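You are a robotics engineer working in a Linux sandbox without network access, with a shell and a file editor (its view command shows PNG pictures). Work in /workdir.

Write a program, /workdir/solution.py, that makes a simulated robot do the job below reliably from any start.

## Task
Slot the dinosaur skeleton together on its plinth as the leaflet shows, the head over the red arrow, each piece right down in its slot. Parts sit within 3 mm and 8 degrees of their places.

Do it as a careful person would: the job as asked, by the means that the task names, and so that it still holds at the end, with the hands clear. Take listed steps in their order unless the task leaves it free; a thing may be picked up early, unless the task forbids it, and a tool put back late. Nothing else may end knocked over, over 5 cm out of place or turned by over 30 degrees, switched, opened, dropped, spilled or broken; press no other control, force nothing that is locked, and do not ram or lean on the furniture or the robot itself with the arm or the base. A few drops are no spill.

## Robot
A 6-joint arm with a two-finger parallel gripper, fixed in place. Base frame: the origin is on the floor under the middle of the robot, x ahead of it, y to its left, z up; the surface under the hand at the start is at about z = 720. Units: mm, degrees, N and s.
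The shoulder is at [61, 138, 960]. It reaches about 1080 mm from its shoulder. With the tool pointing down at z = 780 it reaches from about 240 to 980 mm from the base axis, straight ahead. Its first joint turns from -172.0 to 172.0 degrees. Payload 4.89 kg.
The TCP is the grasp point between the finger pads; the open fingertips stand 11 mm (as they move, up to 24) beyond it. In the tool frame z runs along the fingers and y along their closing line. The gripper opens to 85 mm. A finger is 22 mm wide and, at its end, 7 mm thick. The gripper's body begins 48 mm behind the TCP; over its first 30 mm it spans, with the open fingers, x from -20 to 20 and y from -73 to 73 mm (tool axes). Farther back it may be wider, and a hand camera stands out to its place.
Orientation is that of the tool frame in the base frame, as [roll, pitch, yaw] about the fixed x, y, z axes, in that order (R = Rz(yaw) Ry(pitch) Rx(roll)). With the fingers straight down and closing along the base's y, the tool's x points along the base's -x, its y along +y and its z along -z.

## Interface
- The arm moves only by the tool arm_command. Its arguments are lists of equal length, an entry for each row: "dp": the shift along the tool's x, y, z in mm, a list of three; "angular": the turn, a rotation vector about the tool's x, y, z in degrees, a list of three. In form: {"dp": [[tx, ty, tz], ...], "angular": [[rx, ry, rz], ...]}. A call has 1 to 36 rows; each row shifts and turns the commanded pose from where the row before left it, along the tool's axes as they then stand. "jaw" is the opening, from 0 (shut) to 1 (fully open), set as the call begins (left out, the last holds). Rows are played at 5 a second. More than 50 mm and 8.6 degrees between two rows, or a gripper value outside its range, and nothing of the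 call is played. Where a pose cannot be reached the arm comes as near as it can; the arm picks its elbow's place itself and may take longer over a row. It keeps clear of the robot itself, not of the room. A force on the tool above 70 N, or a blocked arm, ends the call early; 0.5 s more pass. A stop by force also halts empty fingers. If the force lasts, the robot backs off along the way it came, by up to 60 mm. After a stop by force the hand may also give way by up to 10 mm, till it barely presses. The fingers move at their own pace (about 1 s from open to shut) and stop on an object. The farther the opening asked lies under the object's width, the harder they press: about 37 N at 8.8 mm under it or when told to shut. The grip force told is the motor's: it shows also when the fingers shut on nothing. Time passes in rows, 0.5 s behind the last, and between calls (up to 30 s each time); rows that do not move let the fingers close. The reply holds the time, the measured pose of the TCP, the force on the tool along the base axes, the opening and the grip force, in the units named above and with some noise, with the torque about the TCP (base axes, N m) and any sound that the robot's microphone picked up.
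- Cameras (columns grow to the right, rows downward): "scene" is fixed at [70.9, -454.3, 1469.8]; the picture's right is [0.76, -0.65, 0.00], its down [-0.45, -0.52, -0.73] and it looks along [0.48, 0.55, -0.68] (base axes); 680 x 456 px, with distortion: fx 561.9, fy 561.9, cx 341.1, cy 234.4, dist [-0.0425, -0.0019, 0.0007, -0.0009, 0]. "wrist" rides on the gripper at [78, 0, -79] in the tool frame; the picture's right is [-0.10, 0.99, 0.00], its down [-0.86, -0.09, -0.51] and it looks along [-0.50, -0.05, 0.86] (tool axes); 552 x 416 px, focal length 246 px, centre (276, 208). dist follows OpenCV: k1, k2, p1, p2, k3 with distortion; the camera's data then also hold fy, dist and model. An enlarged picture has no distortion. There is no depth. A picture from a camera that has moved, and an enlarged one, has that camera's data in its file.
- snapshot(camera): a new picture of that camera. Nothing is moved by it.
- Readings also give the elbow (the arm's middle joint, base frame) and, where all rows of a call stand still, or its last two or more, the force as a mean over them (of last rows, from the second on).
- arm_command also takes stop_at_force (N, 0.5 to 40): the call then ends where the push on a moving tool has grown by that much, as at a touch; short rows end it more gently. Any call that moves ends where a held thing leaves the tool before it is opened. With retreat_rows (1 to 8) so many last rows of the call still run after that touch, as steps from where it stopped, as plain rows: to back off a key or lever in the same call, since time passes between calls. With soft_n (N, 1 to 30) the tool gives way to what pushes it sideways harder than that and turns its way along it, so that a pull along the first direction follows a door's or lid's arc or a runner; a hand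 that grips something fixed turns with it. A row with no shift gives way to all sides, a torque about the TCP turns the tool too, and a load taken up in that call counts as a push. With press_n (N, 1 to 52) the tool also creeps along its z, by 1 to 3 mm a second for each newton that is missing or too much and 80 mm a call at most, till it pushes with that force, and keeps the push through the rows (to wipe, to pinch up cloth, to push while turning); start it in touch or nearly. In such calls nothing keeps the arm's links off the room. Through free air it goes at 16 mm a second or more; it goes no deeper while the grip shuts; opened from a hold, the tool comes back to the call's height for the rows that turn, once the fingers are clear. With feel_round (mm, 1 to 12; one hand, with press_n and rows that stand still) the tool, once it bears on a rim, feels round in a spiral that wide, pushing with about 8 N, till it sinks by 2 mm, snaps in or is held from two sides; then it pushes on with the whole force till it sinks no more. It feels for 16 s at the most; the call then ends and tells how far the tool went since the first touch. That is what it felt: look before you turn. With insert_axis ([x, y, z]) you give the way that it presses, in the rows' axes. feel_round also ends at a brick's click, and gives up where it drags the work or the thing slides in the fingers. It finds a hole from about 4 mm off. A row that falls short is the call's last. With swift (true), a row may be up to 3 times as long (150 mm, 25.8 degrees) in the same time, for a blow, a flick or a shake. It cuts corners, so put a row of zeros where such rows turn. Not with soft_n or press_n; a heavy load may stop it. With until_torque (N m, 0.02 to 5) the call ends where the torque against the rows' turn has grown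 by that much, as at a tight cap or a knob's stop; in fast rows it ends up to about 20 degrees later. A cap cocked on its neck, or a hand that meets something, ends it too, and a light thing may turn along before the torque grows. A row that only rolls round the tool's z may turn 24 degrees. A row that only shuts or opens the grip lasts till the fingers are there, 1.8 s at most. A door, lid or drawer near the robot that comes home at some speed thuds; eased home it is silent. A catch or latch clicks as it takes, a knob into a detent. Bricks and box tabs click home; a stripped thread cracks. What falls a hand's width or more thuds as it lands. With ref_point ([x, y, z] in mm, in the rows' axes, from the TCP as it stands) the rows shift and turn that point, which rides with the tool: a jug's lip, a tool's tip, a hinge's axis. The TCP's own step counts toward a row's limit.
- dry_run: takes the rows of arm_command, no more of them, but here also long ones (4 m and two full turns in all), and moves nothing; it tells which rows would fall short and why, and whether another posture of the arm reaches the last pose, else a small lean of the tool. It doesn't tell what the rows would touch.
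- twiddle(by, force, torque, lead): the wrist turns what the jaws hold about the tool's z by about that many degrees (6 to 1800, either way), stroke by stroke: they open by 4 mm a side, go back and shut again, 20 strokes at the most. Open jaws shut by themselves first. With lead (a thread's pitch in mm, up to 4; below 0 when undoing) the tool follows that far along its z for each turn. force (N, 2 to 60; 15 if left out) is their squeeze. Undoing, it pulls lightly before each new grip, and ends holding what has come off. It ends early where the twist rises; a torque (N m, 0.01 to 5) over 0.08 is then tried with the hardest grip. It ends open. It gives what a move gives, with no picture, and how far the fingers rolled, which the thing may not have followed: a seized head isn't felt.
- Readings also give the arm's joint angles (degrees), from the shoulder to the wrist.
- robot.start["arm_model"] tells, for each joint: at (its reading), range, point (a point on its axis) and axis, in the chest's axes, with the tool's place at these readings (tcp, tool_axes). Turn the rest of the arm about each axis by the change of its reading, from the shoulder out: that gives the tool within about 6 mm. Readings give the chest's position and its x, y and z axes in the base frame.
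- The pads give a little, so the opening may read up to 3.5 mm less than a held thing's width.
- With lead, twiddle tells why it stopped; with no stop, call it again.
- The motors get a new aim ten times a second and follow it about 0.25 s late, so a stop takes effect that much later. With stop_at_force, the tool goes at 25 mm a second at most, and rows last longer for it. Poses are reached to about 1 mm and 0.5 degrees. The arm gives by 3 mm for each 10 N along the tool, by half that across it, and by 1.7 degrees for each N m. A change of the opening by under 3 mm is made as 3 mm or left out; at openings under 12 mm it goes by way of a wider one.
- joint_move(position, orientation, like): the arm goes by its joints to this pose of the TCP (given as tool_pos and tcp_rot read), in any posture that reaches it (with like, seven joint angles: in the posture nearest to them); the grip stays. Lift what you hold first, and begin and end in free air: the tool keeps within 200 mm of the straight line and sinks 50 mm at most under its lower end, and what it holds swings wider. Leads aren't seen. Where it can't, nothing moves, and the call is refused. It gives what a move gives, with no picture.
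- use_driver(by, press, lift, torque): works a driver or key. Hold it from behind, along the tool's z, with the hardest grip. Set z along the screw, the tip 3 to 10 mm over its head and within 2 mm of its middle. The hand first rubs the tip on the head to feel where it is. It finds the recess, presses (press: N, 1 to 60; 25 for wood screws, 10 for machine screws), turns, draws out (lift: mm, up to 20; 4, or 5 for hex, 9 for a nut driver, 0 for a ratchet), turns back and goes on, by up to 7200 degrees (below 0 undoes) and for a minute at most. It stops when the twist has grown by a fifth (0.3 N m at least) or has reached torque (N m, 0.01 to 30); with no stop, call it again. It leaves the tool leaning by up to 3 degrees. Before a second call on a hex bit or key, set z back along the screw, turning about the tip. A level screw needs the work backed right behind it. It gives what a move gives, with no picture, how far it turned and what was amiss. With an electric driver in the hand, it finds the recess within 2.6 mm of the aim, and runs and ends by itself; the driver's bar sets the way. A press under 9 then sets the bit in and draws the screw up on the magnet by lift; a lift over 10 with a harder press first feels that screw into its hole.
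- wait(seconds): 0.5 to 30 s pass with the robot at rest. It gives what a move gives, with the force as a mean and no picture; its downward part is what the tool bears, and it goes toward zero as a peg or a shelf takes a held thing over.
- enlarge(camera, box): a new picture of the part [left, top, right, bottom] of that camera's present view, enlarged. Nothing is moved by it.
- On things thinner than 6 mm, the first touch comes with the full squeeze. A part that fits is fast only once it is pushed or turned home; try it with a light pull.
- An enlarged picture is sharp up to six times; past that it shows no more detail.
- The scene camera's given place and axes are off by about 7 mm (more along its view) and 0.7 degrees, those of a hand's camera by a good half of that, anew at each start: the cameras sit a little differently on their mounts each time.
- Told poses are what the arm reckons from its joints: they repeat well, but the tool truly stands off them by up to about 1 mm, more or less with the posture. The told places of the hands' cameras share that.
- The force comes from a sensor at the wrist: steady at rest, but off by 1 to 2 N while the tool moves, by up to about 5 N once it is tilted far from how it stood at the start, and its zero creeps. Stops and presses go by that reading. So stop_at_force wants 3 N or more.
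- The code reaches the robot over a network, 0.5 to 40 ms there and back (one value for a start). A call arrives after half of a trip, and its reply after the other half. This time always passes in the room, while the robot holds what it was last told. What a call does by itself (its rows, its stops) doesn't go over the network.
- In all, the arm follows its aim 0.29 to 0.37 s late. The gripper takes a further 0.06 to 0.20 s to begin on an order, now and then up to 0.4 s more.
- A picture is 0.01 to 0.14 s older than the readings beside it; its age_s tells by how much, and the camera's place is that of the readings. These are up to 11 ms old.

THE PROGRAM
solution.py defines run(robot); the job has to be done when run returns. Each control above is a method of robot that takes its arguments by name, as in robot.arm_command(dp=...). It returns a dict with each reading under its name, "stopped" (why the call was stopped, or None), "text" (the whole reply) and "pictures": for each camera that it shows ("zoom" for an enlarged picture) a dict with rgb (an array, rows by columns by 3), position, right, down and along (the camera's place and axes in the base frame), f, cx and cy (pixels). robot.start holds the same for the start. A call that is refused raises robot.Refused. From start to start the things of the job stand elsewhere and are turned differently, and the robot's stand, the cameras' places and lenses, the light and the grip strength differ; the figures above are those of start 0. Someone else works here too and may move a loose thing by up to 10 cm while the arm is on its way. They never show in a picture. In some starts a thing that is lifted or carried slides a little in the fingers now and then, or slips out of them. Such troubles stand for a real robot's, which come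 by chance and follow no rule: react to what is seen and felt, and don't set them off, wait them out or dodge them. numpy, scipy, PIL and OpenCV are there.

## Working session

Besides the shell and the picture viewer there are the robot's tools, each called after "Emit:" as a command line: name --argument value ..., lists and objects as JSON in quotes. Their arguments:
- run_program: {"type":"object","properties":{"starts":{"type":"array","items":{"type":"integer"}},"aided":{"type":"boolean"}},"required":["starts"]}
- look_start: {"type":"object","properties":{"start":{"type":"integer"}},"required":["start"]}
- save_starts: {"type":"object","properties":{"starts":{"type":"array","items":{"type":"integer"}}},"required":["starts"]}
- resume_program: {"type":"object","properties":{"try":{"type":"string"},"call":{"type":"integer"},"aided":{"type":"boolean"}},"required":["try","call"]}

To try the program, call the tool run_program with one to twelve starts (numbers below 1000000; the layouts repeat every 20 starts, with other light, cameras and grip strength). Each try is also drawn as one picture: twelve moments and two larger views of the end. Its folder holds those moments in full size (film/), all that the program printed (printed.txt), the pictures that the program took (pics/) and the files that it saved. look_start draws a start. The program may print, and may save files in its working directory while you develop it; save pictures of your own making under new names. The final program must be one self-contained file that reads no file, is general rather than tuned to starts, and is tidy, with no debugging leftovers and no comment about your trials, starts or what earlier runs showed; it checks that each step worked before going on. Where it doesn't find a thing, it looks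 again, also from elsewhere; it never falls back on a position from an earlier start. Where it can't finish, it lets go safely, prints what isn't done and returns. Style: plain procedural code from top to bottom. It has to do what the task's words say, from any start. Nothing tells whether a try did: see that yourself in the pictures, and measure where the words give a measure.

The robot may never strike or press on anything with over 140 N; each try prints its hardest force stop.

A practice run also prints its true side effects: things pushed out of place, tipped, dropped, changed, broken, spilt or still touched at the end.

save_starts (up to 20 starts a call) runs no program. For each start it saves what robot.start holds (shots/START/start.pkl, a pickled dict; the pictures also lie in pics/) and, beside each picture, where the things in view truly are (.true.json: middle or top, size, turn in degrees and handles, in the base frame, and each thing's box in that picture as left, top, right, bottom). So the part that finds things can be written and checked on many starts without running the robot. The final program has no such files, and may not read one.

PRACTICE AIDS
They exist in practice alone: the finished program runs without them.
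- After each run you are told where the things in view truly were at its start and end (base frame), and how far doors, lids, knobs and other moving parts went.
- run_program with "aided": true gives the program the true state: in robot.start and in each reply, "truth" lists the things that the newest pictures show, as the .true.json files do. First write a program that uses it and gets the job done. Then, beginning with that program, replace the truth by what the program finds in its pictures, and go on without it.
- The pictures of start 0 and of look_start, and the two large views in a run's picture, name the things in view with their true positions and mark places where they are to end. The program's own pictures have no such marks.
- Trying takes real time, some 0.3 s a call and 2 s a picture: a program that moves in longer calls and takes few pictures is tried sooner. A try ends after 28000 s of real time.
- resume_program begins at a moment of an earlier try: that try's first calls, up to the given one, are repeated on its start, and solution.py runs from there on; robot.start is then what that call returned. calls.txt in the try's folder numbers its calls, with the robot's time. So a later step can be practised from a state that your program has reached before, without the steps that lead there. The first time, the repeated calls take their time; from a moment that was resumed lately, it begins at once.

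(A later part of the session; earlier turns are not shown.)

View /workdir/tmp/m.png

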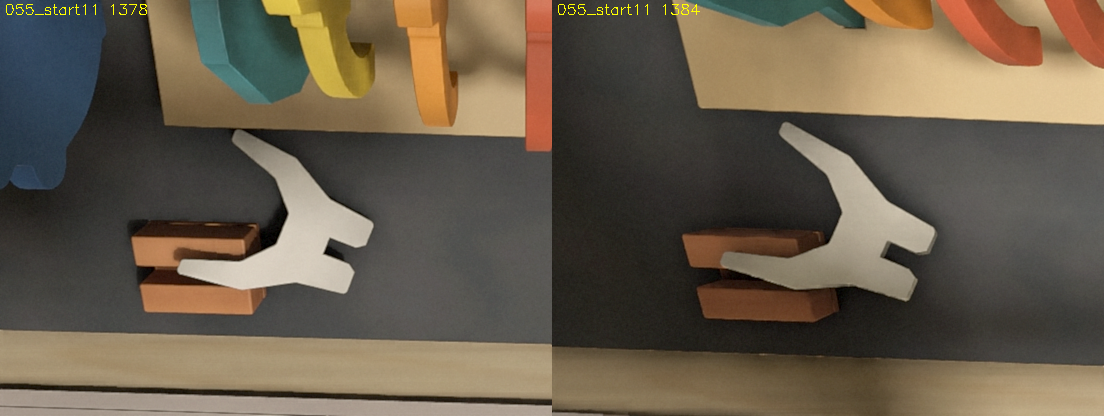

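```bash
cd /workdir && wc -l src/* && cat src/00_head* src/60_find*
```

```text
    12 src/00_head.py
    47 src/10_models.py
   245 src/20_geom.py
   231 src/30_vision.py
   125 src/40_robot.py
   131 src/50_calib.py
   383 src/60_find.py
   420 src/70_pick.py
   389 src/80_place.py
   130 src/90_run.py
  2113 total
"""Slots the dinosaur skeleton together on its plinth.

Every part of the kit is a flat plate of known outline, so each is found and measured by fitting its
edges in the pictures. The plinth gives the kit's size and calibrates both cameras. Poses are 4 x 4
matrices in the base frame; units are mm, degrees and N.
"""
from itertools import product

import cv2
import numpy as np
from scipy.spatial.transform import Rotation

# ---------------------------------------------------------------- finding loose pieces

def hsv_of(view):
    blurred = cv2.GaussianBlur(np.float32(view["rgb"]) / 255, (0, 0), 0.8)
    return cv2.cvtColor(blurred, cv2.COLOR_RGB2HSV).transpose(2, 0, 1)


def colour_mask(view, kind):
    """Where a view has the colour of a kind of piece."""
    if kind not in view:
        hue, saturation, value = hsv_of(view)
        hue_from, hue_to, palest, deepest = COLOURS[kind]
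        tinted = (hue - hue_from) % 360 <= hue_to - hue_from
        glaring = (palest < 0.1) & (saturation < 0.1) & (value > 0.85)
        view[kind] = glaring | tinted & (palest <= saturation) & (saturation <= deepest)
    return view[kind]


def facing(job, body, view):
    """The cosine between a plate's z axis and the way from its middle to the camera."""
    eye = apply(np.linalg.inv(placing_of(job, body, view)), camera_pose(view)[:3, 3])
    return unit(eye - KIT[body["kind"]]["face"].mean(0))[2]


def visible_face(job, body, view):
    """The sample points on a plate's face that show in a view."""
    shape = KIT[body["kind"]]
    face = shape["face"] + np.sign(facing(job, body, view)) * (shape["half"] + 0.1) * Z
    points = apply(placing_of(job, body, view), face)
    return points[unhidden(job, body, view, points)]


def colour_share(job, body, views):
    """The share of a body's visible face that has its colour."""
    hits = [False]
    for view in views:
        pixels = project(view, visible_face(job, body, view))[0]
        hits.extend(look_up(colour_mask(view, body["kind"]), pixels))
    return np.mean(hits)


def survey(job):
    """Pictures the whole board with both cameras, from somewhat other places each time."""
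    work, views, plinth_views = job["work"], [], []
    job.pop("survey", None)
    stations = list(zip([-20, 45, -60, 45, -60, 45, -60, 45, -20], range(-400, 401, 100)))
    if apply(inverse(work), tool_pose(job)[:3, 3])[1] > 0:
        stations.reverse()
    for across, along in stations:
        station = (across, along, 225) + job["random"].uniform(-15, 15, 3) * (1, 1, 0)
        travel(job, work @ pointing_down(station, 0), settle=2, jaw=1)
        views.append(look(job, "wrist"))
        if abs(along) == 400:
            far_half = [(x, y, z) for x in (-140, 160) for y in (0, -along) for z in (0, 90)]
            views.append(look(job, "scene", apply(work, far_half)))
            plinth_views.append(look(job, "scene", corners_of(job, job["plinth"]), margin=40))
    job["scene usable"] = job.get("scene usable") or calibrate_scene_camera(job, plinth_views)
    job["survey"] = [view for view in views
                     if view and (job["scene usable"] or view["mount"] is job["mounts"]["wrist"])]


def grid_points(job, height):
    """The grid's points, in the base frame, at a height over the board."""
    layer = GRID_CELL * np.indices((*GRID_SIZE[:2], 1))[..., 0].transpose(1, 2, 0)
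    return apply(job["work"], layer + (*GRID_CORNER[:2], height))


def inset_of(job, points):
    """How far points lie within the board's edges."""
    return (np.array(BOARD_SIZE) / 2 - abs(apply(inverse(job["work"]), points)[..., :2])).min(-1)


def uncovered(job, view):
    """A mask of what the hand and the known pieces leave free of a view."""
    rows, columns = np.indices(np.array(view["rgb"].shape[:2]) // 8 + 1)
    rays = (8 * np.c_[columns.ravel(), rows.ravel()] + 4 - view["centre"]) / view["f"]
    points = apply(camera_pose(view), 3000 * np.c_[rays, np.ones(len(rays))])
    eye = camera_pose(view)[:3, 3]
    hidden = np.any([hidden_by(shape, placing, points, eye) for shape, placing in view["hand"]], 0)
    pixels = np.dstack(np.indices(view["rgb"].shape[:2])[::-1])
    mask = ~look_up(hidden.reshape(rows.shape), pixels // 8) & in_picture(view, pixels)
    mask = mask.astype(np.uint8)
    for body in job["skeleton"][1:] + job["loose"]:
        shape, placing = KIT[body["kind"]], placing_of(job, body, view)
        for z in np.linspace(-shape["half"], shape["half"], 7):
            outline = project(view, apply(placing, np.insert(shape["outline"], 2, z, 1)))[0]
            cv2.fillPoly(mask, [np.round(outline).astype(np.int32)], 0)
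    return mask


def edge_evidence(view):
    """For each pixel, in percent: its nearness to an edge along each of the tangents."""
    if "evidence" not in view:
        rows, columns = np.indices(view["rgb"].shape[:2])
        rays = (np.dstack([columns, rows]) - view["centre"]) / view["f"]
        layers = []
        for tangent in TANGENTS @ camera_pose(view)[:3, :3]:
            x, y = (tangent[:2] - tangent[2] * rays).transpose(2, 0, 1)
            gap = edge_distances(view)[rows, columns, direction_bin(y, -x)] / 5
            layers.append(np.uint8(100 * np.clip(1.3 - gap / 3, 0, 1)))
        view["evidence"] = np.dstack(layers)
    return view["evidence"]


def chart(job, kind, area):
    """The survey's mean evidence at the grid's points over an area, apart from the known pieces.

    There is a channel for the edges along each tangent, and a last one for the colour of this kind.
    """
    masks = [uncovered(job, view) for view in job["survey"]]
    evidence = np.zeros((*GRID_SIZE, len(TANGENTS) + 1), np.uint8)
    for level in range(GRID_SIZE[2]):
        points, total, seen = grid_points(job, GRID_CORNER[2] + level * GRID_CELL)[area], 0, 0
        for view, mask in zip(job["survey"], masks):
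            pixels = project(view, points)[0]
            clear = np.float32(look_up(mask, pixels))[..., None]
            coloured = np.uint8(100 * look_up(colour_mask(view, kind), pixels))
            total = total + clear * np.c_[look_up(edge_evidence(view), pixels), coloured]
            seen = seen + clear
        evidence[area, level] = total / (seen + 0.7)
    return evidence


def probes(job, kind, turns, fallen):
    """Where, for each turn of a piece, the survey should show its edges and colour, or should not.

    Gives offsets in grid cells from the piece's origin, and the evidence's channels.
    """
    shape = KIT[kind]
    rim, face = shape["edges"][shape["edges"][:, 1, 2] == 0], shape["face"]
    if not fallen and kind != "backbone":
        rim, face = rim[rim[:, 0, 1] > RACK_HEIGHT - 3], face[face[:, 1] > RACK_HEIGHT - 3]
    rim, face = rim[np.random.default_rng(0).permutation(len(rim))[:90]], face[:30]
    points = np.vstack([rim[:, 0], face, rim[:30, 0] + 6 * (rim[:30, 2] + rim[:30, 3])])
    channels = np.full((len(turns), len(points)), len(TANGENTS))
    channels[:, :90] = abs(rim[:, 1] @ (TANGENTS @ turns).transpose(0, 2, 1)).argmax(2)
    return points @ turns.transpose(0, 2, 1) * job["scale"] / GRID_CELL, channels


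def credit(cells, normals):
    """Discounts guesses off the board, and those seen edge-on, which fit any straight edge."""
    places = cells * GRID_CELL + GRID_CORNER
    to_camera = unit(np.minimum((-80, 0, 300) - places, (20, 0, 300)) * (1, 0, 1))
    openness = abs((to_camera * normals).sum(1))
    off_board = (abs(places[:, :2]) > np.array(BOARD_SIZE) / 2).any(1)
    return np.minimum(0.6 + openness + abs(normals[..., 1]), 1) * (1 - 0.15 * off_board)


def postures(kind, fallen):
    """Turns that a loose piece may have in the work frame: about square in a rack, or any."""
    random, count = np.random.default_rng(0), 20000
    if fallen:
        angles = random.uniform(-180, 180, (count, 3))
        angles[::2, 1] = random.normal(0, 18, count // 2) + random.choice([0, 180], count // 2)
        level = slice(None) if kind == "backbone" else slice(1, None, 4)
        angles[level, 2] *= 0.04
        angles[1::20, 1:] = 90, 0
    else:
        angles = [(90 * k + 16 * random.uniform(-1, 1) ** 3, 90, 0) for k in range(1500)]
    return Rotation.from_euler("ZXZ", angles, degrees=True).as_matrix()


def rough_guesses(job, evidence, kind, fallen):
    """Tries each posture with a point of the piece's rim on each of the likeliest edge points."""
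    strides, seeds = np.array(evidence.strides[:3]), []
    for channel in range(len(TANGENTS)):
        likely = np.int16(evidence[..., channel]) * np.minimum(evidence[..., -1] + 15, 50)
        seeds.append(np.c_[np.unravel_index(likely.argpartition(-4000, None)[-4000:], GRID_SIZE)])
    lowest, highest = (-12, 150) if fallen else (-3, 6)
    found = {}
    for turns in np.array_split(postures(kind, fallen), 20):
        for axes, offsets, channels in zip(turns, *probes(job, kind, turns, fallen)):
            anchor = job["random"].integers(90)
            cells = seeds[channels[anchor]]
            foot = (KIT[kind]["outline"] @ axes[2, :2]).min() * job["scale"] + GRID_CORNER[2]
            foot = foot + (cells[:, 2] - offsets[anchor, 2]) * GRID_CELL
            cells = cells[(foot > lowest) & (foot < highest)]
            steps = np.round(offsets - offsets[anchor]).astype(int) @ strides + channels
            first = evidence.take(cells @ strides + steps[:16, None], mode="wrap").sum(0, np.int16)
            cells = cells[np.argsort(first, kind="stable")[-40:]]
            scores = evidence.take((cells @ strides)[:, None] + steps, mode="wrap") @ PROBE_WEIGHTS
            middles = cells - offsets[anchor] + offsets.mean(0)
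            scores *= credit(middles, axes[:, 2])
            for k in np.argsort(-scores)[:2 if fallen else 20]:
                guess = scores[k], axes, cells[k] - offsets[anchor]
                found.setdefault((*middles[k, :2] // 8, axes[0, 2] > 0), []).append(guess)
    best = [guess for group in found.values() for guess in best_first(group)[:3]]
    return best_first(best)[:500]


def best_first(entries):
    return sorted(entries, key=lambda entry: -entry[0])


def piece_guesses(job, kind, area, fallen):
    """The likeliest poses of a loose piece by the survey, each bettered in small random steps."""
    evidence, random = chart(job, kind, area), job["random"]
    scores, turns, origins = map(np.array, zip(*rough_guesses(job, evidence, kind, fallen)))
    middle = KIT[kind]["face"].mean(0) * job["scale"] / GRID_CELL
    swing = np.array([5, 1, 1] if kind == "backbone" else [5, 5, 5]) * (1 if fallen else Y / 5)
    for size in np.linspace(1, 0.2, 150):
        twists, steps = size * random.normal(size=(2, len(turns), 3))
        tried = turns @ Rotation.from_rotvec(swing * twists, degrees=True).as_matrix()
        moved = origins + (turns - tried) @ middle + steps * (0.6, 0.6, 0.6 * fallen)
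        offsets, channels = probes(job, kind, tried, fallen)
        cells = np.round(offsets + moved[:, None]).astype(int) @ evidence.strides[:3]
        new = evidence.take(cells + channels, mode="wrap") @ PROBE_WEIGHTS
        new *= credit(moved + tried @ middle, tried[..., 2])
        better = new > scores
        scores[better], turns[better], origins[better] = new[better], tried[better], moved[better]
    places = [job["work"] @ pose(axes, origin * GRID_CELL + GRID_CORNER)
              for axes, origin in zip(turns, origins)]
    return distinct([{"kind": kind, "pose": place, "merit": score / 100, "held": False}
                     for place, score in zip(places, scores)], 30 if fallen else 10)


def alike(first, second):
    """Whether two bodies are of one kind and in nearly the same place."""
    kind = first["kind"]
    return kind == second["kind"] and distance(kind, first["pose"], second["pose"]) < 15


def distinct(pieces, count):
    """The best few of some guesses at a piece, without those that repeat a better one."""
    kept = []
    for piece in sorted(pieces, key=lambda piece: -piece["merit"]):
        if len(kept) < count and not any(alike(piece, other) for other in kept):
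            kept.append(piece)
    return kept


def distance(kind, first, second):
    """How far apart two poses put a piece's outline, at most; its symmetry is allowed for."""
    outline = np.c_[KIT[kind]["outline"], 0 * KIT[kind]["outline"][:, 0]]
    ways = [1] if kind in ("backbone", "plinth") else [1, -1]
    return min(np.linalg.norm(apply(first, outline) - apply(second, outline * (way, 1, 1)),
                              axis=1).max() for way in ways)


def upright(piece):
    return piece["pose"][2, 1] > 0.985


def on_board(job, piece):
    """Whether a loose piece is down on the board or in a rack, rather than on the skeleton."""
    return corners_of(job, piece)[:, 2].min() < job["work"][2, 3] + 30


def merit_of(job, piece, views):
    """How well a loose piece shows at its pose, from 0 to 1.

    Its edges count for less where it lacks its colour, is seen edge-on, is mostly hidden or is off
    the board; for nothing where it can only be a drawing on the leaflet or a part of the skeleton.
    """
    corners = corners_of(job, piece)
    across, _, height = apply(inverse(job["work"]), corners).min(0)
    if across > LEAFLET_FOOT and height > 10 or any(alike(piece, body) for body in job["skeleton"]):
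        return 0.0
    openness = np.mean([abs(facing(job, piece, view)) for view in views])
    shown = max(len(visible_edges(job, piece, view)[0]) for view in views)
    factors = (0.6 + colour_share(job, piece, views), 0.6 + 2 * openness,
               3 * shown / len(KIT[piece["kind"]]["edges"]),
               0.88 + (inset_of(job, corners.mean(0)) > 0))
    return support(job, piece, views, 0.5) * np.minimum(factors, 1).prod()


def fit_loose(job, piece, views, span):
    """Fits a loose piece near its last pose, and gives its merit there."""
    middle = KIT[piece["kind"]]["face"].mean(0) * job["scale"]
    board, long = job["work"][2, 3], piece["kind"] == "backbone"
    racked = abs(piece["pose"][2, 2]) < 0.17 and corners_of(job, piece)[:, 2].min() < board + 7
    piece["hidden below"] = board + (RACK_HEIGHT * job["scale"] if racked and not long else -10)
    spans = [span, 2.5, span, 3, 8, 1] if racked and upright(piece) else [span] * 3 + [12, 12, 10]
    spans = np.minimum(spans, [99, 99, 99, 99, 1.5, 1.5] if long else 99)
    align(job, piece, views, spans, middle, count=60 * span ** 2)
    refine(job, [piece], views, [free(piece, 0.7 * spans, middle)])
    return merit_of(job, piece, views)


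def fit_rolled(job, piece):
    """Fits a loose piece to its close views, rolled in its plane if need be; gives its merit."""
    middle, fits = KIT[piece["kind"]]["face"].mean(0) * job["scale"], []
    for roll in range(0, 1 if piece["kind"] == "backbone" else 360, 30):
        trial = dict(piece, pose=nudged(piece["pose"], np.array([0, 0, 0, 0, 0, roll]), middle))
        for _ in range(2):
            if not fits or best_first(fits)[0][0] < CLEAR_MERIT:
                fits.append((fit_loose(job, trial, piece["views"], 8), dict(trial)))
    merit, best = best_first(fits)[0]
    piece.update(best)
    return merit


def best_views(job, piece):
    """The views of the survey that show most of a piece's face."""
    ranked = []
    for view in job["survey"]:
        sharpness = min(view["f"] / project(view, piece["pose"][:3, 3])[1], 1)
        trust = 1 if view["mount"] is job["mounts"]["wrist"] else 0.2
        shown = len(visible_face(job, piece, view)) ** 2 * min(abs(facing(job, piece, view)), 0.5)
        ranked.append((trust * shown * sharpness, view))
    return [view for _, view in best_first(ranked)[:4]]


def loose_pieces(job, kind, area, fallen):
    """What the survey shows in an area that may be a loose piece of this kind, clearest first."""
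    found = piece_guesses(job, kind, area, fallen)
    for piece in found:
        piece["merit"] = (piece["merit"] + fit_loose(job, piece, best_views(job, piece), 5)) / 2
    return distinct([piece for piece in found if piece["merit"] > 0.5], len(found))


def take_stock(job):
    """Surveys the board and notes the standing pieces that are still to be slotted in."""
    survey(job)
    job["loose"] = []
    wanted = [kind for kind, _ in STEPS[len(job["skeleton"]) - 1:]]
    board = inset_of(job, grid_points(job, 0)) > 0
    for kind in COLOURS:
        if kind in wanted:
            job["loose"] += loose_pieces(job, kind, board, False)[:wanted.count(kind)]
    note("stock", len(wanted), [p["kind"][:2] + "%.0f" % (100 * p["merit"]) for p in job["loose"]])  #D


def without(bodies, piece):
    return [body for body in bodies if body is not piece]


def inspect(job, piece):
    """Measures a loose piece from several sides; False, and it is forgotten, if it is not there."""
    middle, ahead = corners_of(job, piece).mean(0), job["work"][:3, 0]
    middle[2] = clear_height(job)
    side = unit(piece["pose"][:3, 2] * (1, 1, 0)) if upright(piece) else job["work"][:3, 1]
    side = 85 * side * np.copysign(1, side @ (tool_pose(job)[:3, 3] - middle))
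    outward = 60 * ahead * np.sign(ahead @ (middle - job["work"][:3, 3]))
    job["loose"] = [other for other in job["loose"] if other["kind"] != piece["kind"]
                    or np.linalg.norm((corners_of(job, other).mean(0) - middle)[:2]) > 20]
    piece["views"] = []
    for offsets in ((side, -side), (outward - 1.8 * side, outward + 1.8 * side)):
        for offset in offsets:
            station = middle + offset - 30 * ahead
            station -= ahead * max(ahead @ (station - job["work"][:3, 3]) - LEAFLET_FOOT - 30, 0)
            travel(job, pointing_down(station, heading(ahead)), settle=2, jaw=1)
            piece["views"] += filter(None, [look(job, "wrist", corners_of(job, piece), margin=20)])
        merit = fit_rolled(job, piece) if piece["views"] else 0
        if merit < 0.5 or merit > CLEAR_MERIT and upright(piece):
            break
    note("inspect", piece["kind"], piece["merit"], merit, six(inverse(job["work"]) @ piece["pose"]), bodies=[piece], views=piece["views"], job=job)  #D
    if merit > LEAST_MERIT:
        job["loose"].append(piece)
    else:
        del piece["views"]
    return merit > LEAST_MERIT


def search(job, kind, along):
    """Surveys anew for a piece, standing or fallen, in widening rings round where it was lost."""
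    hover_over(job, 0)
    locate_plinth(job)
    take_stock(job)
    seat = seat_of(job, {"kind": kind, "along": along})
    in_slot = {"kind": kind, "pose": seat @ shift(0, 10, 0), "merit": 0.62, "held": False}
    centre = job["lost at"].get(kind, seat[:3, 3])
    away = np.linalg.norm((grid_points(job, 0) - centre)[..., :2], axis=2)
    radius = np.linalg.norm(KIT[kind]["high"] - KIT[kind]["low"]) / 2
    for near, far in ((0, 60), (60, 160), (160, 330), (330, 2000)):
        stock = job["loose"]
        job["loose"] = [piece for piece in stock if piece["merit"] > 0.75]
        found = loose_pieces(job, kind, (near - radius < away) & (away < far + radius), True)
        job["loose"] = stock
        found += [piece for piece in stock + [in_slot] if piece["kind"] == kind
                  and near <= np.linalg.norm((piece["pose"][:3, 3] - centre)[:2]) < far]
        for piece in distinct(found, 3):
            if inspect(job, piece):
                return piece
    return None


def find_piece(job, kind, along, known):
    """A loose piece of this kind, measured from close by: a known one, or else one searched for."""
    for piece in known:
        if piece["kind"] == kind and inspect(job, piece):
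            return piece
    return search(job, kind, along) or search(job, kind, along) or search(job, kind, along)
```

```bash
cd /workdir && cat src/70_pick*
```

```text
# ---------------------------------------------------------------- planning grips and ways

def hip_of(job, leg):
    """The end of a placed leg's slot."""
    return apply(placing_of(job, leg, None), crossings(leg["kind"], 0).max() * Y)


def seat_of(job, piece):
    """Where a piece is to end, given where the parts beneath it now stand."""
    kind, along, scale = piece["kind"], piece["along"], job["scale"]
    built = {body["kind"]: body["pose"] for body in job["skeleton"]}
    floor = built["plinth"] @ shift(0, 0, (PLINTH_SIZE[2] / 2 - PLINTH_SLOT_DEPTH) * scale)
    if kind in LEGS:
        return floor @ shift(along * scale, 0, 0) @ pose(np.c_[Y, Z, X])
    if kind == "backbone":
        hip = scale * crossings("foreleg", 0).max()
        fore, hind = apply(inverse(floor), [hip_of(job, leg) for leg in job["skeleton"][1:3]])
        along, across, _ = (fore + hind) / 2
        place = shift(0 if "backbone" in built else along, across, hip)
        return floor @ place @ turn(heading(fore - hind) * Z) @ turn(90 * X)
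    foot = crossings("backbone", along).max() - crossings(kind, 0).min()
    return built["backbone"] @ shift(along * scale, foot * scale, 0) @ turn(90 * Y)


def map_surroundings(job, piece):
    """Notes points on all that stands round a piece, and the board's largest free spots."""
    ground, dark, seen = grid_points(job, 8), 0, 0
    for view in job["survey"]:
        _, saturation, value = hsv_of(view)
        pixels, clear = project(view, ground)[0], uncovered(job, view)
        dark = dark + look_up(clear * (saturation < 0.3) * (value < 0.45), pixels)
        seen = seen + look_up(clear, pixels)
    inset = inset_of(job, ground)
    racks = ((2 * dark < seen) & (inset > 22)).astype(np.uint8)
    racks = cv2.morphologyEx(racks, cv2.MORPH_OPEN, np.ones((3, 3))) > 0
    leaflet = [(LEAFLET_FOOT + z / 2, y, z)
               for y in range(-340, 341, 12) for z in range(30, 270, 12)]
    room = cv2.distanceTransform(((2 * dark > seen) & (inset > 0)).astype(np.uint8), cv2.DIST_L2, 3)
    rim = (room > 0) & (room < 5) & (inset < 35)
    points = [ground[::2, ::2][racks[::2, ::2]], ground[rim] - 10 * Z, apply(job["work"], leaflet)]
    for body in without(job["skeleton"] + job["loose"], piece):
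        shape = KIT[body["kind"]]
        points.append(apply(placing_of(job, body, None),
                            np.vstack([shape["edges"][::3, 0], shape["face"] + shape["half"] * Z])))
    job["obstacles"], job["spots"] = np.vstack(points), []
    for _ in range(3):
        job["spots"].append(ground.reshape(-1, 3)[room.argmax()] - 8 * Z)
        room[np.linalg.norm(ground - job["spots"][-1], axis=2) < 120] = 0


def struck(points, plates):
    """Which of the points lie in one of these plates."""
    hit = np.zeros(len(points), bool)
    for shape, placing in plates:
        near = np.flatnonzero(abs((points - placing[:3, 3]) @ placing[:3, 2]) < shape["half"])
        local = apply(inverse(placing), points[near])[:, :2]
        boxed = ((local > shape["low"]) & (local < shape["high"])).all(1)
        hit[near[boxed]] |= inside(shape, local[boxed])
    return hit


def clashes(points, plates, floor):
    """How many of the points lie in these plates; reaching under the floor counts as many."""
    lowest = min(placing[2, 3] + (shape["sides"][0] @ placing[2, :2]).min()
                 - shape["half"] * abs(placing[2, 2]) for shape, placing in plates)
    return struck(points, plates).sum() + 200 * (lowest < floor)


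def lean_of(tool):
    return np.degrees(np.arccos(np.clip(-tool[2, 2], -1, 1)))


def awkwardness(job, piece, grip, place):
    """What speaks against having the hand at this grip while the piece rests at a place."""
    tool = place @ inverse(grip["held"])
    yaw = abs(wrapped(tool_yaw(tool) - heading(job["work"][:3, 0])))
    if lean_of(tool) > STEEPEST_LEAN or yaw > 135:
        return np.inf
    lowest = corners_of(job, dict(piece, pose=place, held=False))[:, 2].min()
    floor, back = min(job["work"][2, 3] - 5, lowest - 8), tool @ shift(0, 0, -grip["approach"])
    stages = (tool, back, shift(0, 0, 40) @ back, shift(0, 0, 80) @ back)
    return yaw / 100 + sum(clashes(job["obstacles"], arm_plates(stage, grip["opening"], 2), floor)
                           for stage in stages)


def squared(place):
    """The upright axes that are nearest to a standing piece's."""
    return turn((heading(place[:3, 2]) + 90) * Z) @ turn(90 * X)


def between_pads(tool, place):
    """A piece's pose in the tool frame once the pads have squared and centred it."""
    held = inverse(tool) @ place
    pivot = apply(inverse(held), 12 * Z) * (1, 1, 0)
    normal, up = Y * np.sign(held[1, 2]), unit(held[:3, 1] * (1, 0, 1))
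    axes = np.c_[np.cross(up, normal), up, normal]
    return pose(axes, apply(held, pivot) * (1, 0, 1)) @ shift(*-pivot)


def pinches_of(kind):
    mirrored = [(-x, y, -angle, width) for x, y, angle, width in PINCHES[kind] if x]
    return PINCHES[kind] + (mirrored if kind != "backbone" else [])


def face_grips(job, piece):
    """The grips on a piece's faces; with those from its top it can be slotted in.

    Where the piece lies flatter than the tool can lean, the jaws take it askew and square it.
    """
    kind, place, scale, grips = piece["kind"], piece["pose"], job["scale"], []
    axes = squared(place) if upright(piece) and on_board(job, piece) else pose(place[:3, :3])
    holds = list(product(GRIPS[kind], (0, -15, 15, -30, 30), [True]))
    points = GRIPS[kind] + [(x, y) for x, y, _, width in pinches_of(kind) if width < 40]
    holds += product(points, range(-180, 180, 20), [False])
    for (point, lean, final), way, opening in product(holds, (1, -1), (22, 13)):
        depth = ((KIT[kind]["outline"] - point) @ turn(lean * Z)[:2, 1]).max() * scale
        tips = (shift(*apply(place, np.append(point, 0) * scale)) @ axes @ turn(lean * Z)
                @ pose(np.c_[way * X, way * Z, -Y]))
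        askew = max(lean_of(tips) - STEEPEST_LEAN + 1, 0)
        righting = np.array([0, 0, 0, np.copysign(askew, tips[2, 1]), 0, 0])
        tips = nudged(tips, righting, -depth / 2 * Z)
        cost = (abs(lean) / 10 if final else 8) + 4 * (opening < 22) + askew / 5
        if depth < 60 and askew < 37:
            grips.append({"held": shift(0, 0, fingertip_reach(THICKNESS)) @ inverse(tips) @ place,
                          "final": final, "width": THICKNESS, "approach": depth + 10,
                          "opening": opening + depth * np.sin(np.radians(askew)),
                          "askew": askew, "cost": cost})
    return grips


def edge_grip(job, place, pinch, lean, way):
    """A pinch on a fallen piece's edges, with the pads' low corners at its lower face."""
    x, y, angle, width = np.multiply(pinch, (job["scale"], job["scale"], 1, job["scale"]))
    normal = np.copysign(1, place[2, 2]) * Z
    closing, toward = apply(turn(angle * Z), (way * X, Y))
    sine, cosine = np.sin(np.radians(lean)), np.cos(np.radians(lean))
    fingers = -cosine * normal - sine * toward
    back, rise = np.clip(lean / 3.5, -11, 11) * cosine, 11 * abs(sine) - 2.3
    tips = pose(np.c_[np.cross(closing, fingers), closing, fingers],
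                (x, y, 0) - back * toward + rise * normal)
    return {"held": shift(0, 0, fingertip_reach(width)) @ inverse(tips), "final": False, "askew": 0,
            "width": width, "approach": 30, "opening": min(width + 11, 85), "cost": 8 + abs(x) / 20}


def edge_grips(job, piece):
    leans = (0, 20, -20, 35, -35, 48, -48, 65, -65, 85, -85)
    return [edge_grip(job, piece["pose"], *choice)
            for choice in product(pinches_of(piece["kind"]), leans, (1, -1))]


def held_pose(tool, piece, grip):
    """A loose piece's pose in the tool frame once the jaws have shut on it."""
    if grip["width"] == THICKNESS:
        return between_pads(tool, piece["pose"])
    return inverse(tool) @ piece["pose"]


def resting_places(job, piece):
    """Where a piece can be put down for a better grip, each with a cost.

    A cross piece goes on a free spot. The backbone, too long for that, is laid across the legs.
    """
    kind, shape, places = piece["kind"], KIT[piece["kind"]], []
    spots, axes, yaws = job["spots"], pose(job["work"][:3, :3]), range(0, 360, 45)
    if kind == "backbone":
        spots = [np.mean([apply(placing_of(job, leg, None), KIT[leg["kind"]]["high"][1] * Y)
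                          for leg in job["skeleton"][1:3]], 0)]
        axes, yaws = pose(job["plinth"]["pose"][:3, :3]), (0, 180)
    for (cost, tilt, roll), yaw, spot in product(RESTING_POSTURES, yaws, spots):
        posture = axes @ turn(yaw * Z) @ turn(tilt * X) @ turn(roll * Z)
        x, y, _ = apply(posture, shape["face"].mean(0))
        foot = apply(posture, shape["edges"][:, 0])[:, 2].min()
        place = shift(*spot - job["scale"] * np.array([x, y, foot])) @ posture
        if tilt % 180 == 0:
            next_grips = [edge_grip(job, place, PINCHES[kind][0], 48, way) for way in (1, -1)]
            cost += min(15, *(awkwardness(job, piece, grip, place) for grip in next_grips))
        if tilt % 180 == 0 or kind != "backbone":
            places.append((cost, place))
    return places


def cheapest(options, extra_cost, count):
    """The cheapest few of some (cost, option) pairs once an extra cost is added to each."""
    found = []
    for cost, option in sorted(options, key=lambda entry: entry[0]):
        if sum(other <= cost for other, _ in found) < count:
            found.append((cost + extra_cost(option), option))
    return [entry for entry in sorted(found, key=lambda entry: entry[0])[:count] if entry[0] < 150]


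def grip_plans(job, piece):
    """Grips on a loose piece, the best first; each has a resting place unless it is final."""
    def cost_of(grip):
        tool = piece["pose"] @ inverse(grip["held"])
        failures = sum(gap_between(tool, other) < 10 for other in job["failed grips"])
        return 12 * failures + awkwardness(job, piece, grip, piece["pose"])

    grips = [(grip["cost"], grip) for grip in face_grips(job, piece) + edge_grips(job, piece)]
    places, plans = resting_places(job, piece), []
    for cost, grip in cheapest(grips, cost_of, 8 if upright(piece) else 60):
        ends = [(0, None)] if grip["final"] else cheapest(
            places, lambda place: awkwardness(job, piece, grip, place), 3)
        plans += [(cost + extra, dict(grip, place=place)) for extra, place in ends]
    return cheapest(plans, lambda plan: 0, 40)


def lifted(job, piece, grip, tool):
    """The tool pose at which a piece, taken at this one, is clear of where it rested."""
    taken = dict(piece, pose=tool @ held_pose(tool, piece, grip))
    rested, lowest = (corners_of(job, body)[:, 2].min() for body in (piece, taken))
    normal = taken["pose"][:3, 2]
    way = Z - normal[2] * normal if abs(normal[2]) < 0.3 else Z
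    return shift(*(max(job["work"][2, 3] + CARRYING_HEIGHT, rested + 22) - lowest) * way) @ tool


def plan_grip(job, piece):
    """The best grip on a loose piece that the arm can reach, with its route, or else None."""
    map_surroundings(job, piece)
    for _, grip in grip_plans(job, piece):
        tool = piece["pose"] @ inverse(grip["held"])
        back, raised = tool @ shift(0, 0, -grip["approach"]), lifted(job, piece, grip, tool)
        carried = dict(piece, pose=held_pose(tool, piece, grip), width=grip["width"])
        if grip["final"]:
            end = tool_for(job, carried, HOVER)
        else:
            end = shift(0, 0, CARRYING_HEIGHT) @ grip["place"] @ inverse(carried["pose"])
        note("plan", _, grip["final"], grip["width"], grip["opening"], "lean", lean_of(tool), lean_of(end), "yaw", tool_yaw(tool), tool_yaw(end), apply(inverse(job["work"]), end[:3, 3]))  #D
        if in_reach(job, back, tool, end, shift(0, 0, -HOVER) @ end):
            for route in low_routes(job, carried, raised, end):
                if in_reach(job, tool, *route):
                    return dict(grip, tool=tool, route=route)
    return None


def low_routes(job, piece, start, end):
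    """Routes for a held piece from start to end, as low as the things about allow, best first."""
    board, loop = job["work"][2, 3], KIT[piece["kind"]]["outline"] * job["scale"]
    outline = apply(piece["pose"], np.insert(loop, 2, 0, 1))

    def plates(tool, margin):
        load = [(plate(loop, THICKNESS + 2 * margin), tool @ piece["pose"] @ shift(*margin * way))
                for way in (X, -X, -Y)]
        return load + arm_plates(tool, piece["width"], margin / 2)

    apart = {margin: job["obstacles"][~struck(job["obstacles"], plates(start, margin))]
             for margin in (2, 8)}

    def crowding(tool):
        return sum(clashes(apart[margin], plates(tool, margin), board) for margin in apart)

    def at_height(tool, height):
        return shift(0, 0, board + height - apply(tool, outline)[:, 2].min()) @ tool

    def in_lane(tool, lane):
        across = apply(inverse(job["work"]) @ tool, outline)[:, 0].mean()
        return shift(*(lane - across) * job["work"][:3, 0]) @ tool

    ways = [[start, pose(start[:3, :3], end[:3, 3]), end]]
    ways += [[start, in_lane(tool, lane), in_lane(end, lane), in_lane(end, max(lane, -115)), end]
             for lane in LANES for tool in (start, pose(end[:3, :3], start[:3, 3]))]
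    routes = []
    for way in ways:
        cost, poses = 0, [start]
        for first, last in zip(way, way[1:]):
            path = path_between(*(at_height(tool, CARRYING_HEIGHT) for tool in (first, last)), 9, 3)
            rise = max(start[2, 3] - path[0][2, 3], 0) if first is start else 0
            while rise < 200 and any(crowding(shift(0, 0, rise) @ tool) for tool in path[::-1]):
                rise += 8
            corners = [at_height(tool, CARRYING_HEIGHT + rise) for tool in (first, last)]
            near_edge = apply(inverse(job["work"]) @ last, outline)[:, 0].mean() < -110
            cost += len(path) * (1 + rise / 30) ** 2 * (1 + 3 * near_edge)
            cost += 20 * sum(map(crowding, path_between(poses[-1], corners[0], 30)))
            poses += corners
        routes.append((-cost, [tool for before, tool in zip(poses, poses[1:] + [end])
                               if gap_between(before, tool) > 0.5 or tool is end]))
    note("route", [-c for c, _ in routes])  #D
    return [route for _, route in best_first(routes)]


# ---------------------------------------------------------------- taking and putting down

def holding(job, piece):
    return -4 < job["reading"]["opening"] - piece["width"] < (3 if piece["width"] < 7 else 6)


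def withdraw(job, opening):
    """Opens the jaws and draws the fingers back the way they point."""
    set_jaws(job, opening)
    move(job, tool_pose(job) @ shift(0, 0, -45), step=8)


def still_there(job, piece):
    """Looks at a piece from just over it, and betters its pose by that view."""
    view = look(job, "wrist", corners_of(job, piece))
    if not view:
        return False
    refine(job, [piece], piece["views"] + [view], [free(piece, [2, 1, 2, 1, 2, 0.7])], (6, 4, 2))
    seen = dict(piece)
    job["loose"] = without(job["loose"], piece)
    refine(job, [seen], [view], [free(seen, [1, 1, 1, 1, 1, 0.7])], (6, 4, 2))
    there = support(job, seen, [view], 0.5) > 0.4
    note("seen", support(job, seen, [view], 0.5), distance(piece["kind"], seen["pose"], piece["pose"]), bodies=[seen], views=[view], job=job)  #D
    job["loose"].append(piece)
    return there


def grasp(job, piece, grip):
    """Brings the fingers round a loose piece and shuts them; False if they do not hold it then."""
    back = shift(0, 0, -grip["approach"])
    if not (travel(job, grip["tool"] @ back, settle=2, jaw=grip["opening"] / 85)
            and still_there(job, piece)):
        job["failed grips"].append(grip["tool"])
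        return False
    tool = pose(grip["tool"][:3, :3], (piece["pose"] @ inverse(grip["held"]))[:3, 3])
    job["idle force"] = force_on(job)
    if grip["width"] > THICKNESS:
        swing = fingertip_reach(grip["width"]) - fingertip_reach(grip["opening"])
        if move(job, tool @ shift(0, 0, swing - 3), step=3, stop_at_force=4):
            move(job, tool @ shift(0, 0, swing + 3), step=0.7, stop_at_force=3)
    else:
        swing = 0
        move(job, tool @ back, tool, step=5, stop_at_force=6)
    touched = bool(job["reading"]["stopped"])
    note("  touch", touched, six(inverse(tool) @ tool_pose(job)), job["reading"]["force"])  #D
    least_depth = swing - 4.5 if swing else 4 - 0.4 * grip["approach"]
    if (inverse(tool) @ tool_pose(job))[2, 3] > least_depth:
        if touched or swing:
            move(job, tool_pose(job) @ shift(0, 0, -(swing or 1)))
        if grip["askew"]:
            move(job, settle=8, jaw=0, soft_n=3)
        set_jaws(job, 0)
        note("grip", job["reading"]["opening"], job["reading"]["gripper_force"], job["reading"]["force"], six(inverse(tool) @ tool_pose(job)))  #D
        if job["reading"]["opening"] > grip["width"] - 4:
            return True
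    job["failed grips"].append(tool)
    withdraw(job, grip["opening"])
    return False


def carry(job, piece, route):
    """Follows a route with the held piece; where that is barred, it goes over everything."""
    if holding(job, piece) and not move(job, *route, settle=2) and holding(job, piece):
        travel(job, route[-1], load=110, settle=2)


def fetch(job, piece, grip):
    """Takes a loose piece and carries it over its slot or resting place; False if it is not there.

    A piece that is badly held, or so caught that something heavy comes up with it, is put back.
    """
    if not grasp(job, piece, grip):
        return False
    rest, tool = piece["pose"], tool_pose(job)
    raised = lifted(job, piece, grip, tool)
    piece.update(pose=held_pose(tool, piece, grip), held=True, width=grip["width"])
    move(job, raised, step=8 if holding(job, piece) else 2, settle=3)
    caught = (job["idle force"] - force_on(job))[2] > HEAVIEST_LOAD
    note("  up", job["reading"]["opening"], force_on(job) - job["idle force"], caught)  #D
    if not caught:
        carry(job, piece, grip["route"])
    piece["last held at"] = tool_pose(job)[:3, 3]
    note("lift", job["reading"]["opening"], apply(inverse(job["work"]), tool_pose(job)[:3, 3]), (job["reading"]["stopped"] or "")[:60])  #D
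    if holding(job, piece) and not caught:
        return True
    piece.update(pose=rest, held=False)
    if caught or job["reading"]["opening"] > grip["width"]:
        job["failed grips"].append(tool)
        move(job, tool, step=3, stop_at_force=8 if caught else 5)
        withdraw(job, grip["opening"])
    return False


def put_down(job, piece, place, opening):
    """Lowers the held piece onto its resting place and lets go."""
    views, pads = both_views(job, corners_of(job, piece), 20), apply(inverse(piece["pose"]), 20 * Z)
    _b = piece["pose"]  #D
    spans = np.array([3, 3, 3, 8, 2, 3] if piece["kind"] == "backbone" else [3, 3, 3, 8, 6, 10])
    fits = []
    for doubt in (1, 5):
        fit = dict(piece)
        align(job, fit, views, spans * (doubt, doubt, 1, 1, 1, doubt), pads, 3000 * doubt)
        refine(job, [fit], views, [free(fit, spans / 2, pads)], (6, 4, 3, 2, 2))
        fits.append((support(job, fit, views) - doubt / 30, fit["pose"]))
    piece["pose"] = best_first(fits)[0][1]
    note("inhand", [support(job, piece, [v]) for v in views], six(inverse(_b) @ piece["pose"]), bodies=[piece], views=views, job=job)  #D
    tool = place @ inverse(piece["pose"])
    if move(job, shift(0, 0, 4) @ tool, step=4, stop_at_force=4):
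        move(job, shift(0, 0, -4) @ tool, step=0.6, stop_at_force=3)
    note("down", (tool_pose(job) - tool)[:3, 3], turn_of(inverse(tool) @ tool_pose(job)), job["reading"]["force"])  #D
    piece.update(pose=tool_pose(job) @ piece["pose"], held=False)
    withdraw(job, opening)


def drag_clear(job, piece):
    """Slides a fallen piece, under the fingertips, away from the things that hem it in."""
    placing, others = placing_of(job, piece, None), job["obstacles"]
    rim = apply(placing, KIT[piece["kind"]]["edges"][::5, 0])
    near = others[abs(others[:, 2] - rim[:, 2].min() - 20) < 20]

    def crowding(way):
        return sum(np.exp(-np.linalg.norm((near[:, None] - rim - share * way)[..., :2], axis=2)
                          .min(1) / 6).sum() for share in (0.5, 1))

    def touches(tool):
        return sum(struck(others, arm_plates(shift(*step) @ tool, 11, 2)).sum()
                   for step in (0 * Z, way, 60 * Z))

    way = min((apply(turn(angle * Z), 30 * X) for angle in range(0, 360, 20)), key=crowding)
    spot = apply(placing, (*GRIPS[piece["kind"]][0], 0))
    tools = [shift(*spot) @ turn(20 * lean) @ pointing_down(fingertip_reach(11) * Z, yaw)
             for lean, yaw in product((0 * X, X, -X, Y, -Y), (0, 45, -45, 90, -90))]
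    tool = min(tools, key=touches)
    if travel(job, shift(0, 0, 30) @ tool, settle=2, jaw=11 / 85):
        move(job, shift(0, 0, -2) @ tool, step=2, stop_at_force=4)
        note("DRAG", way, (tool_pose(job) - tool)[:3, 3], job["reading"]["force"])  #D
        if tool_pose(job)[2, 3] < tool[2, 3] + 15:
            move_by(job, way, step=3, press_n=4)
        withdraw(job, 11)
```

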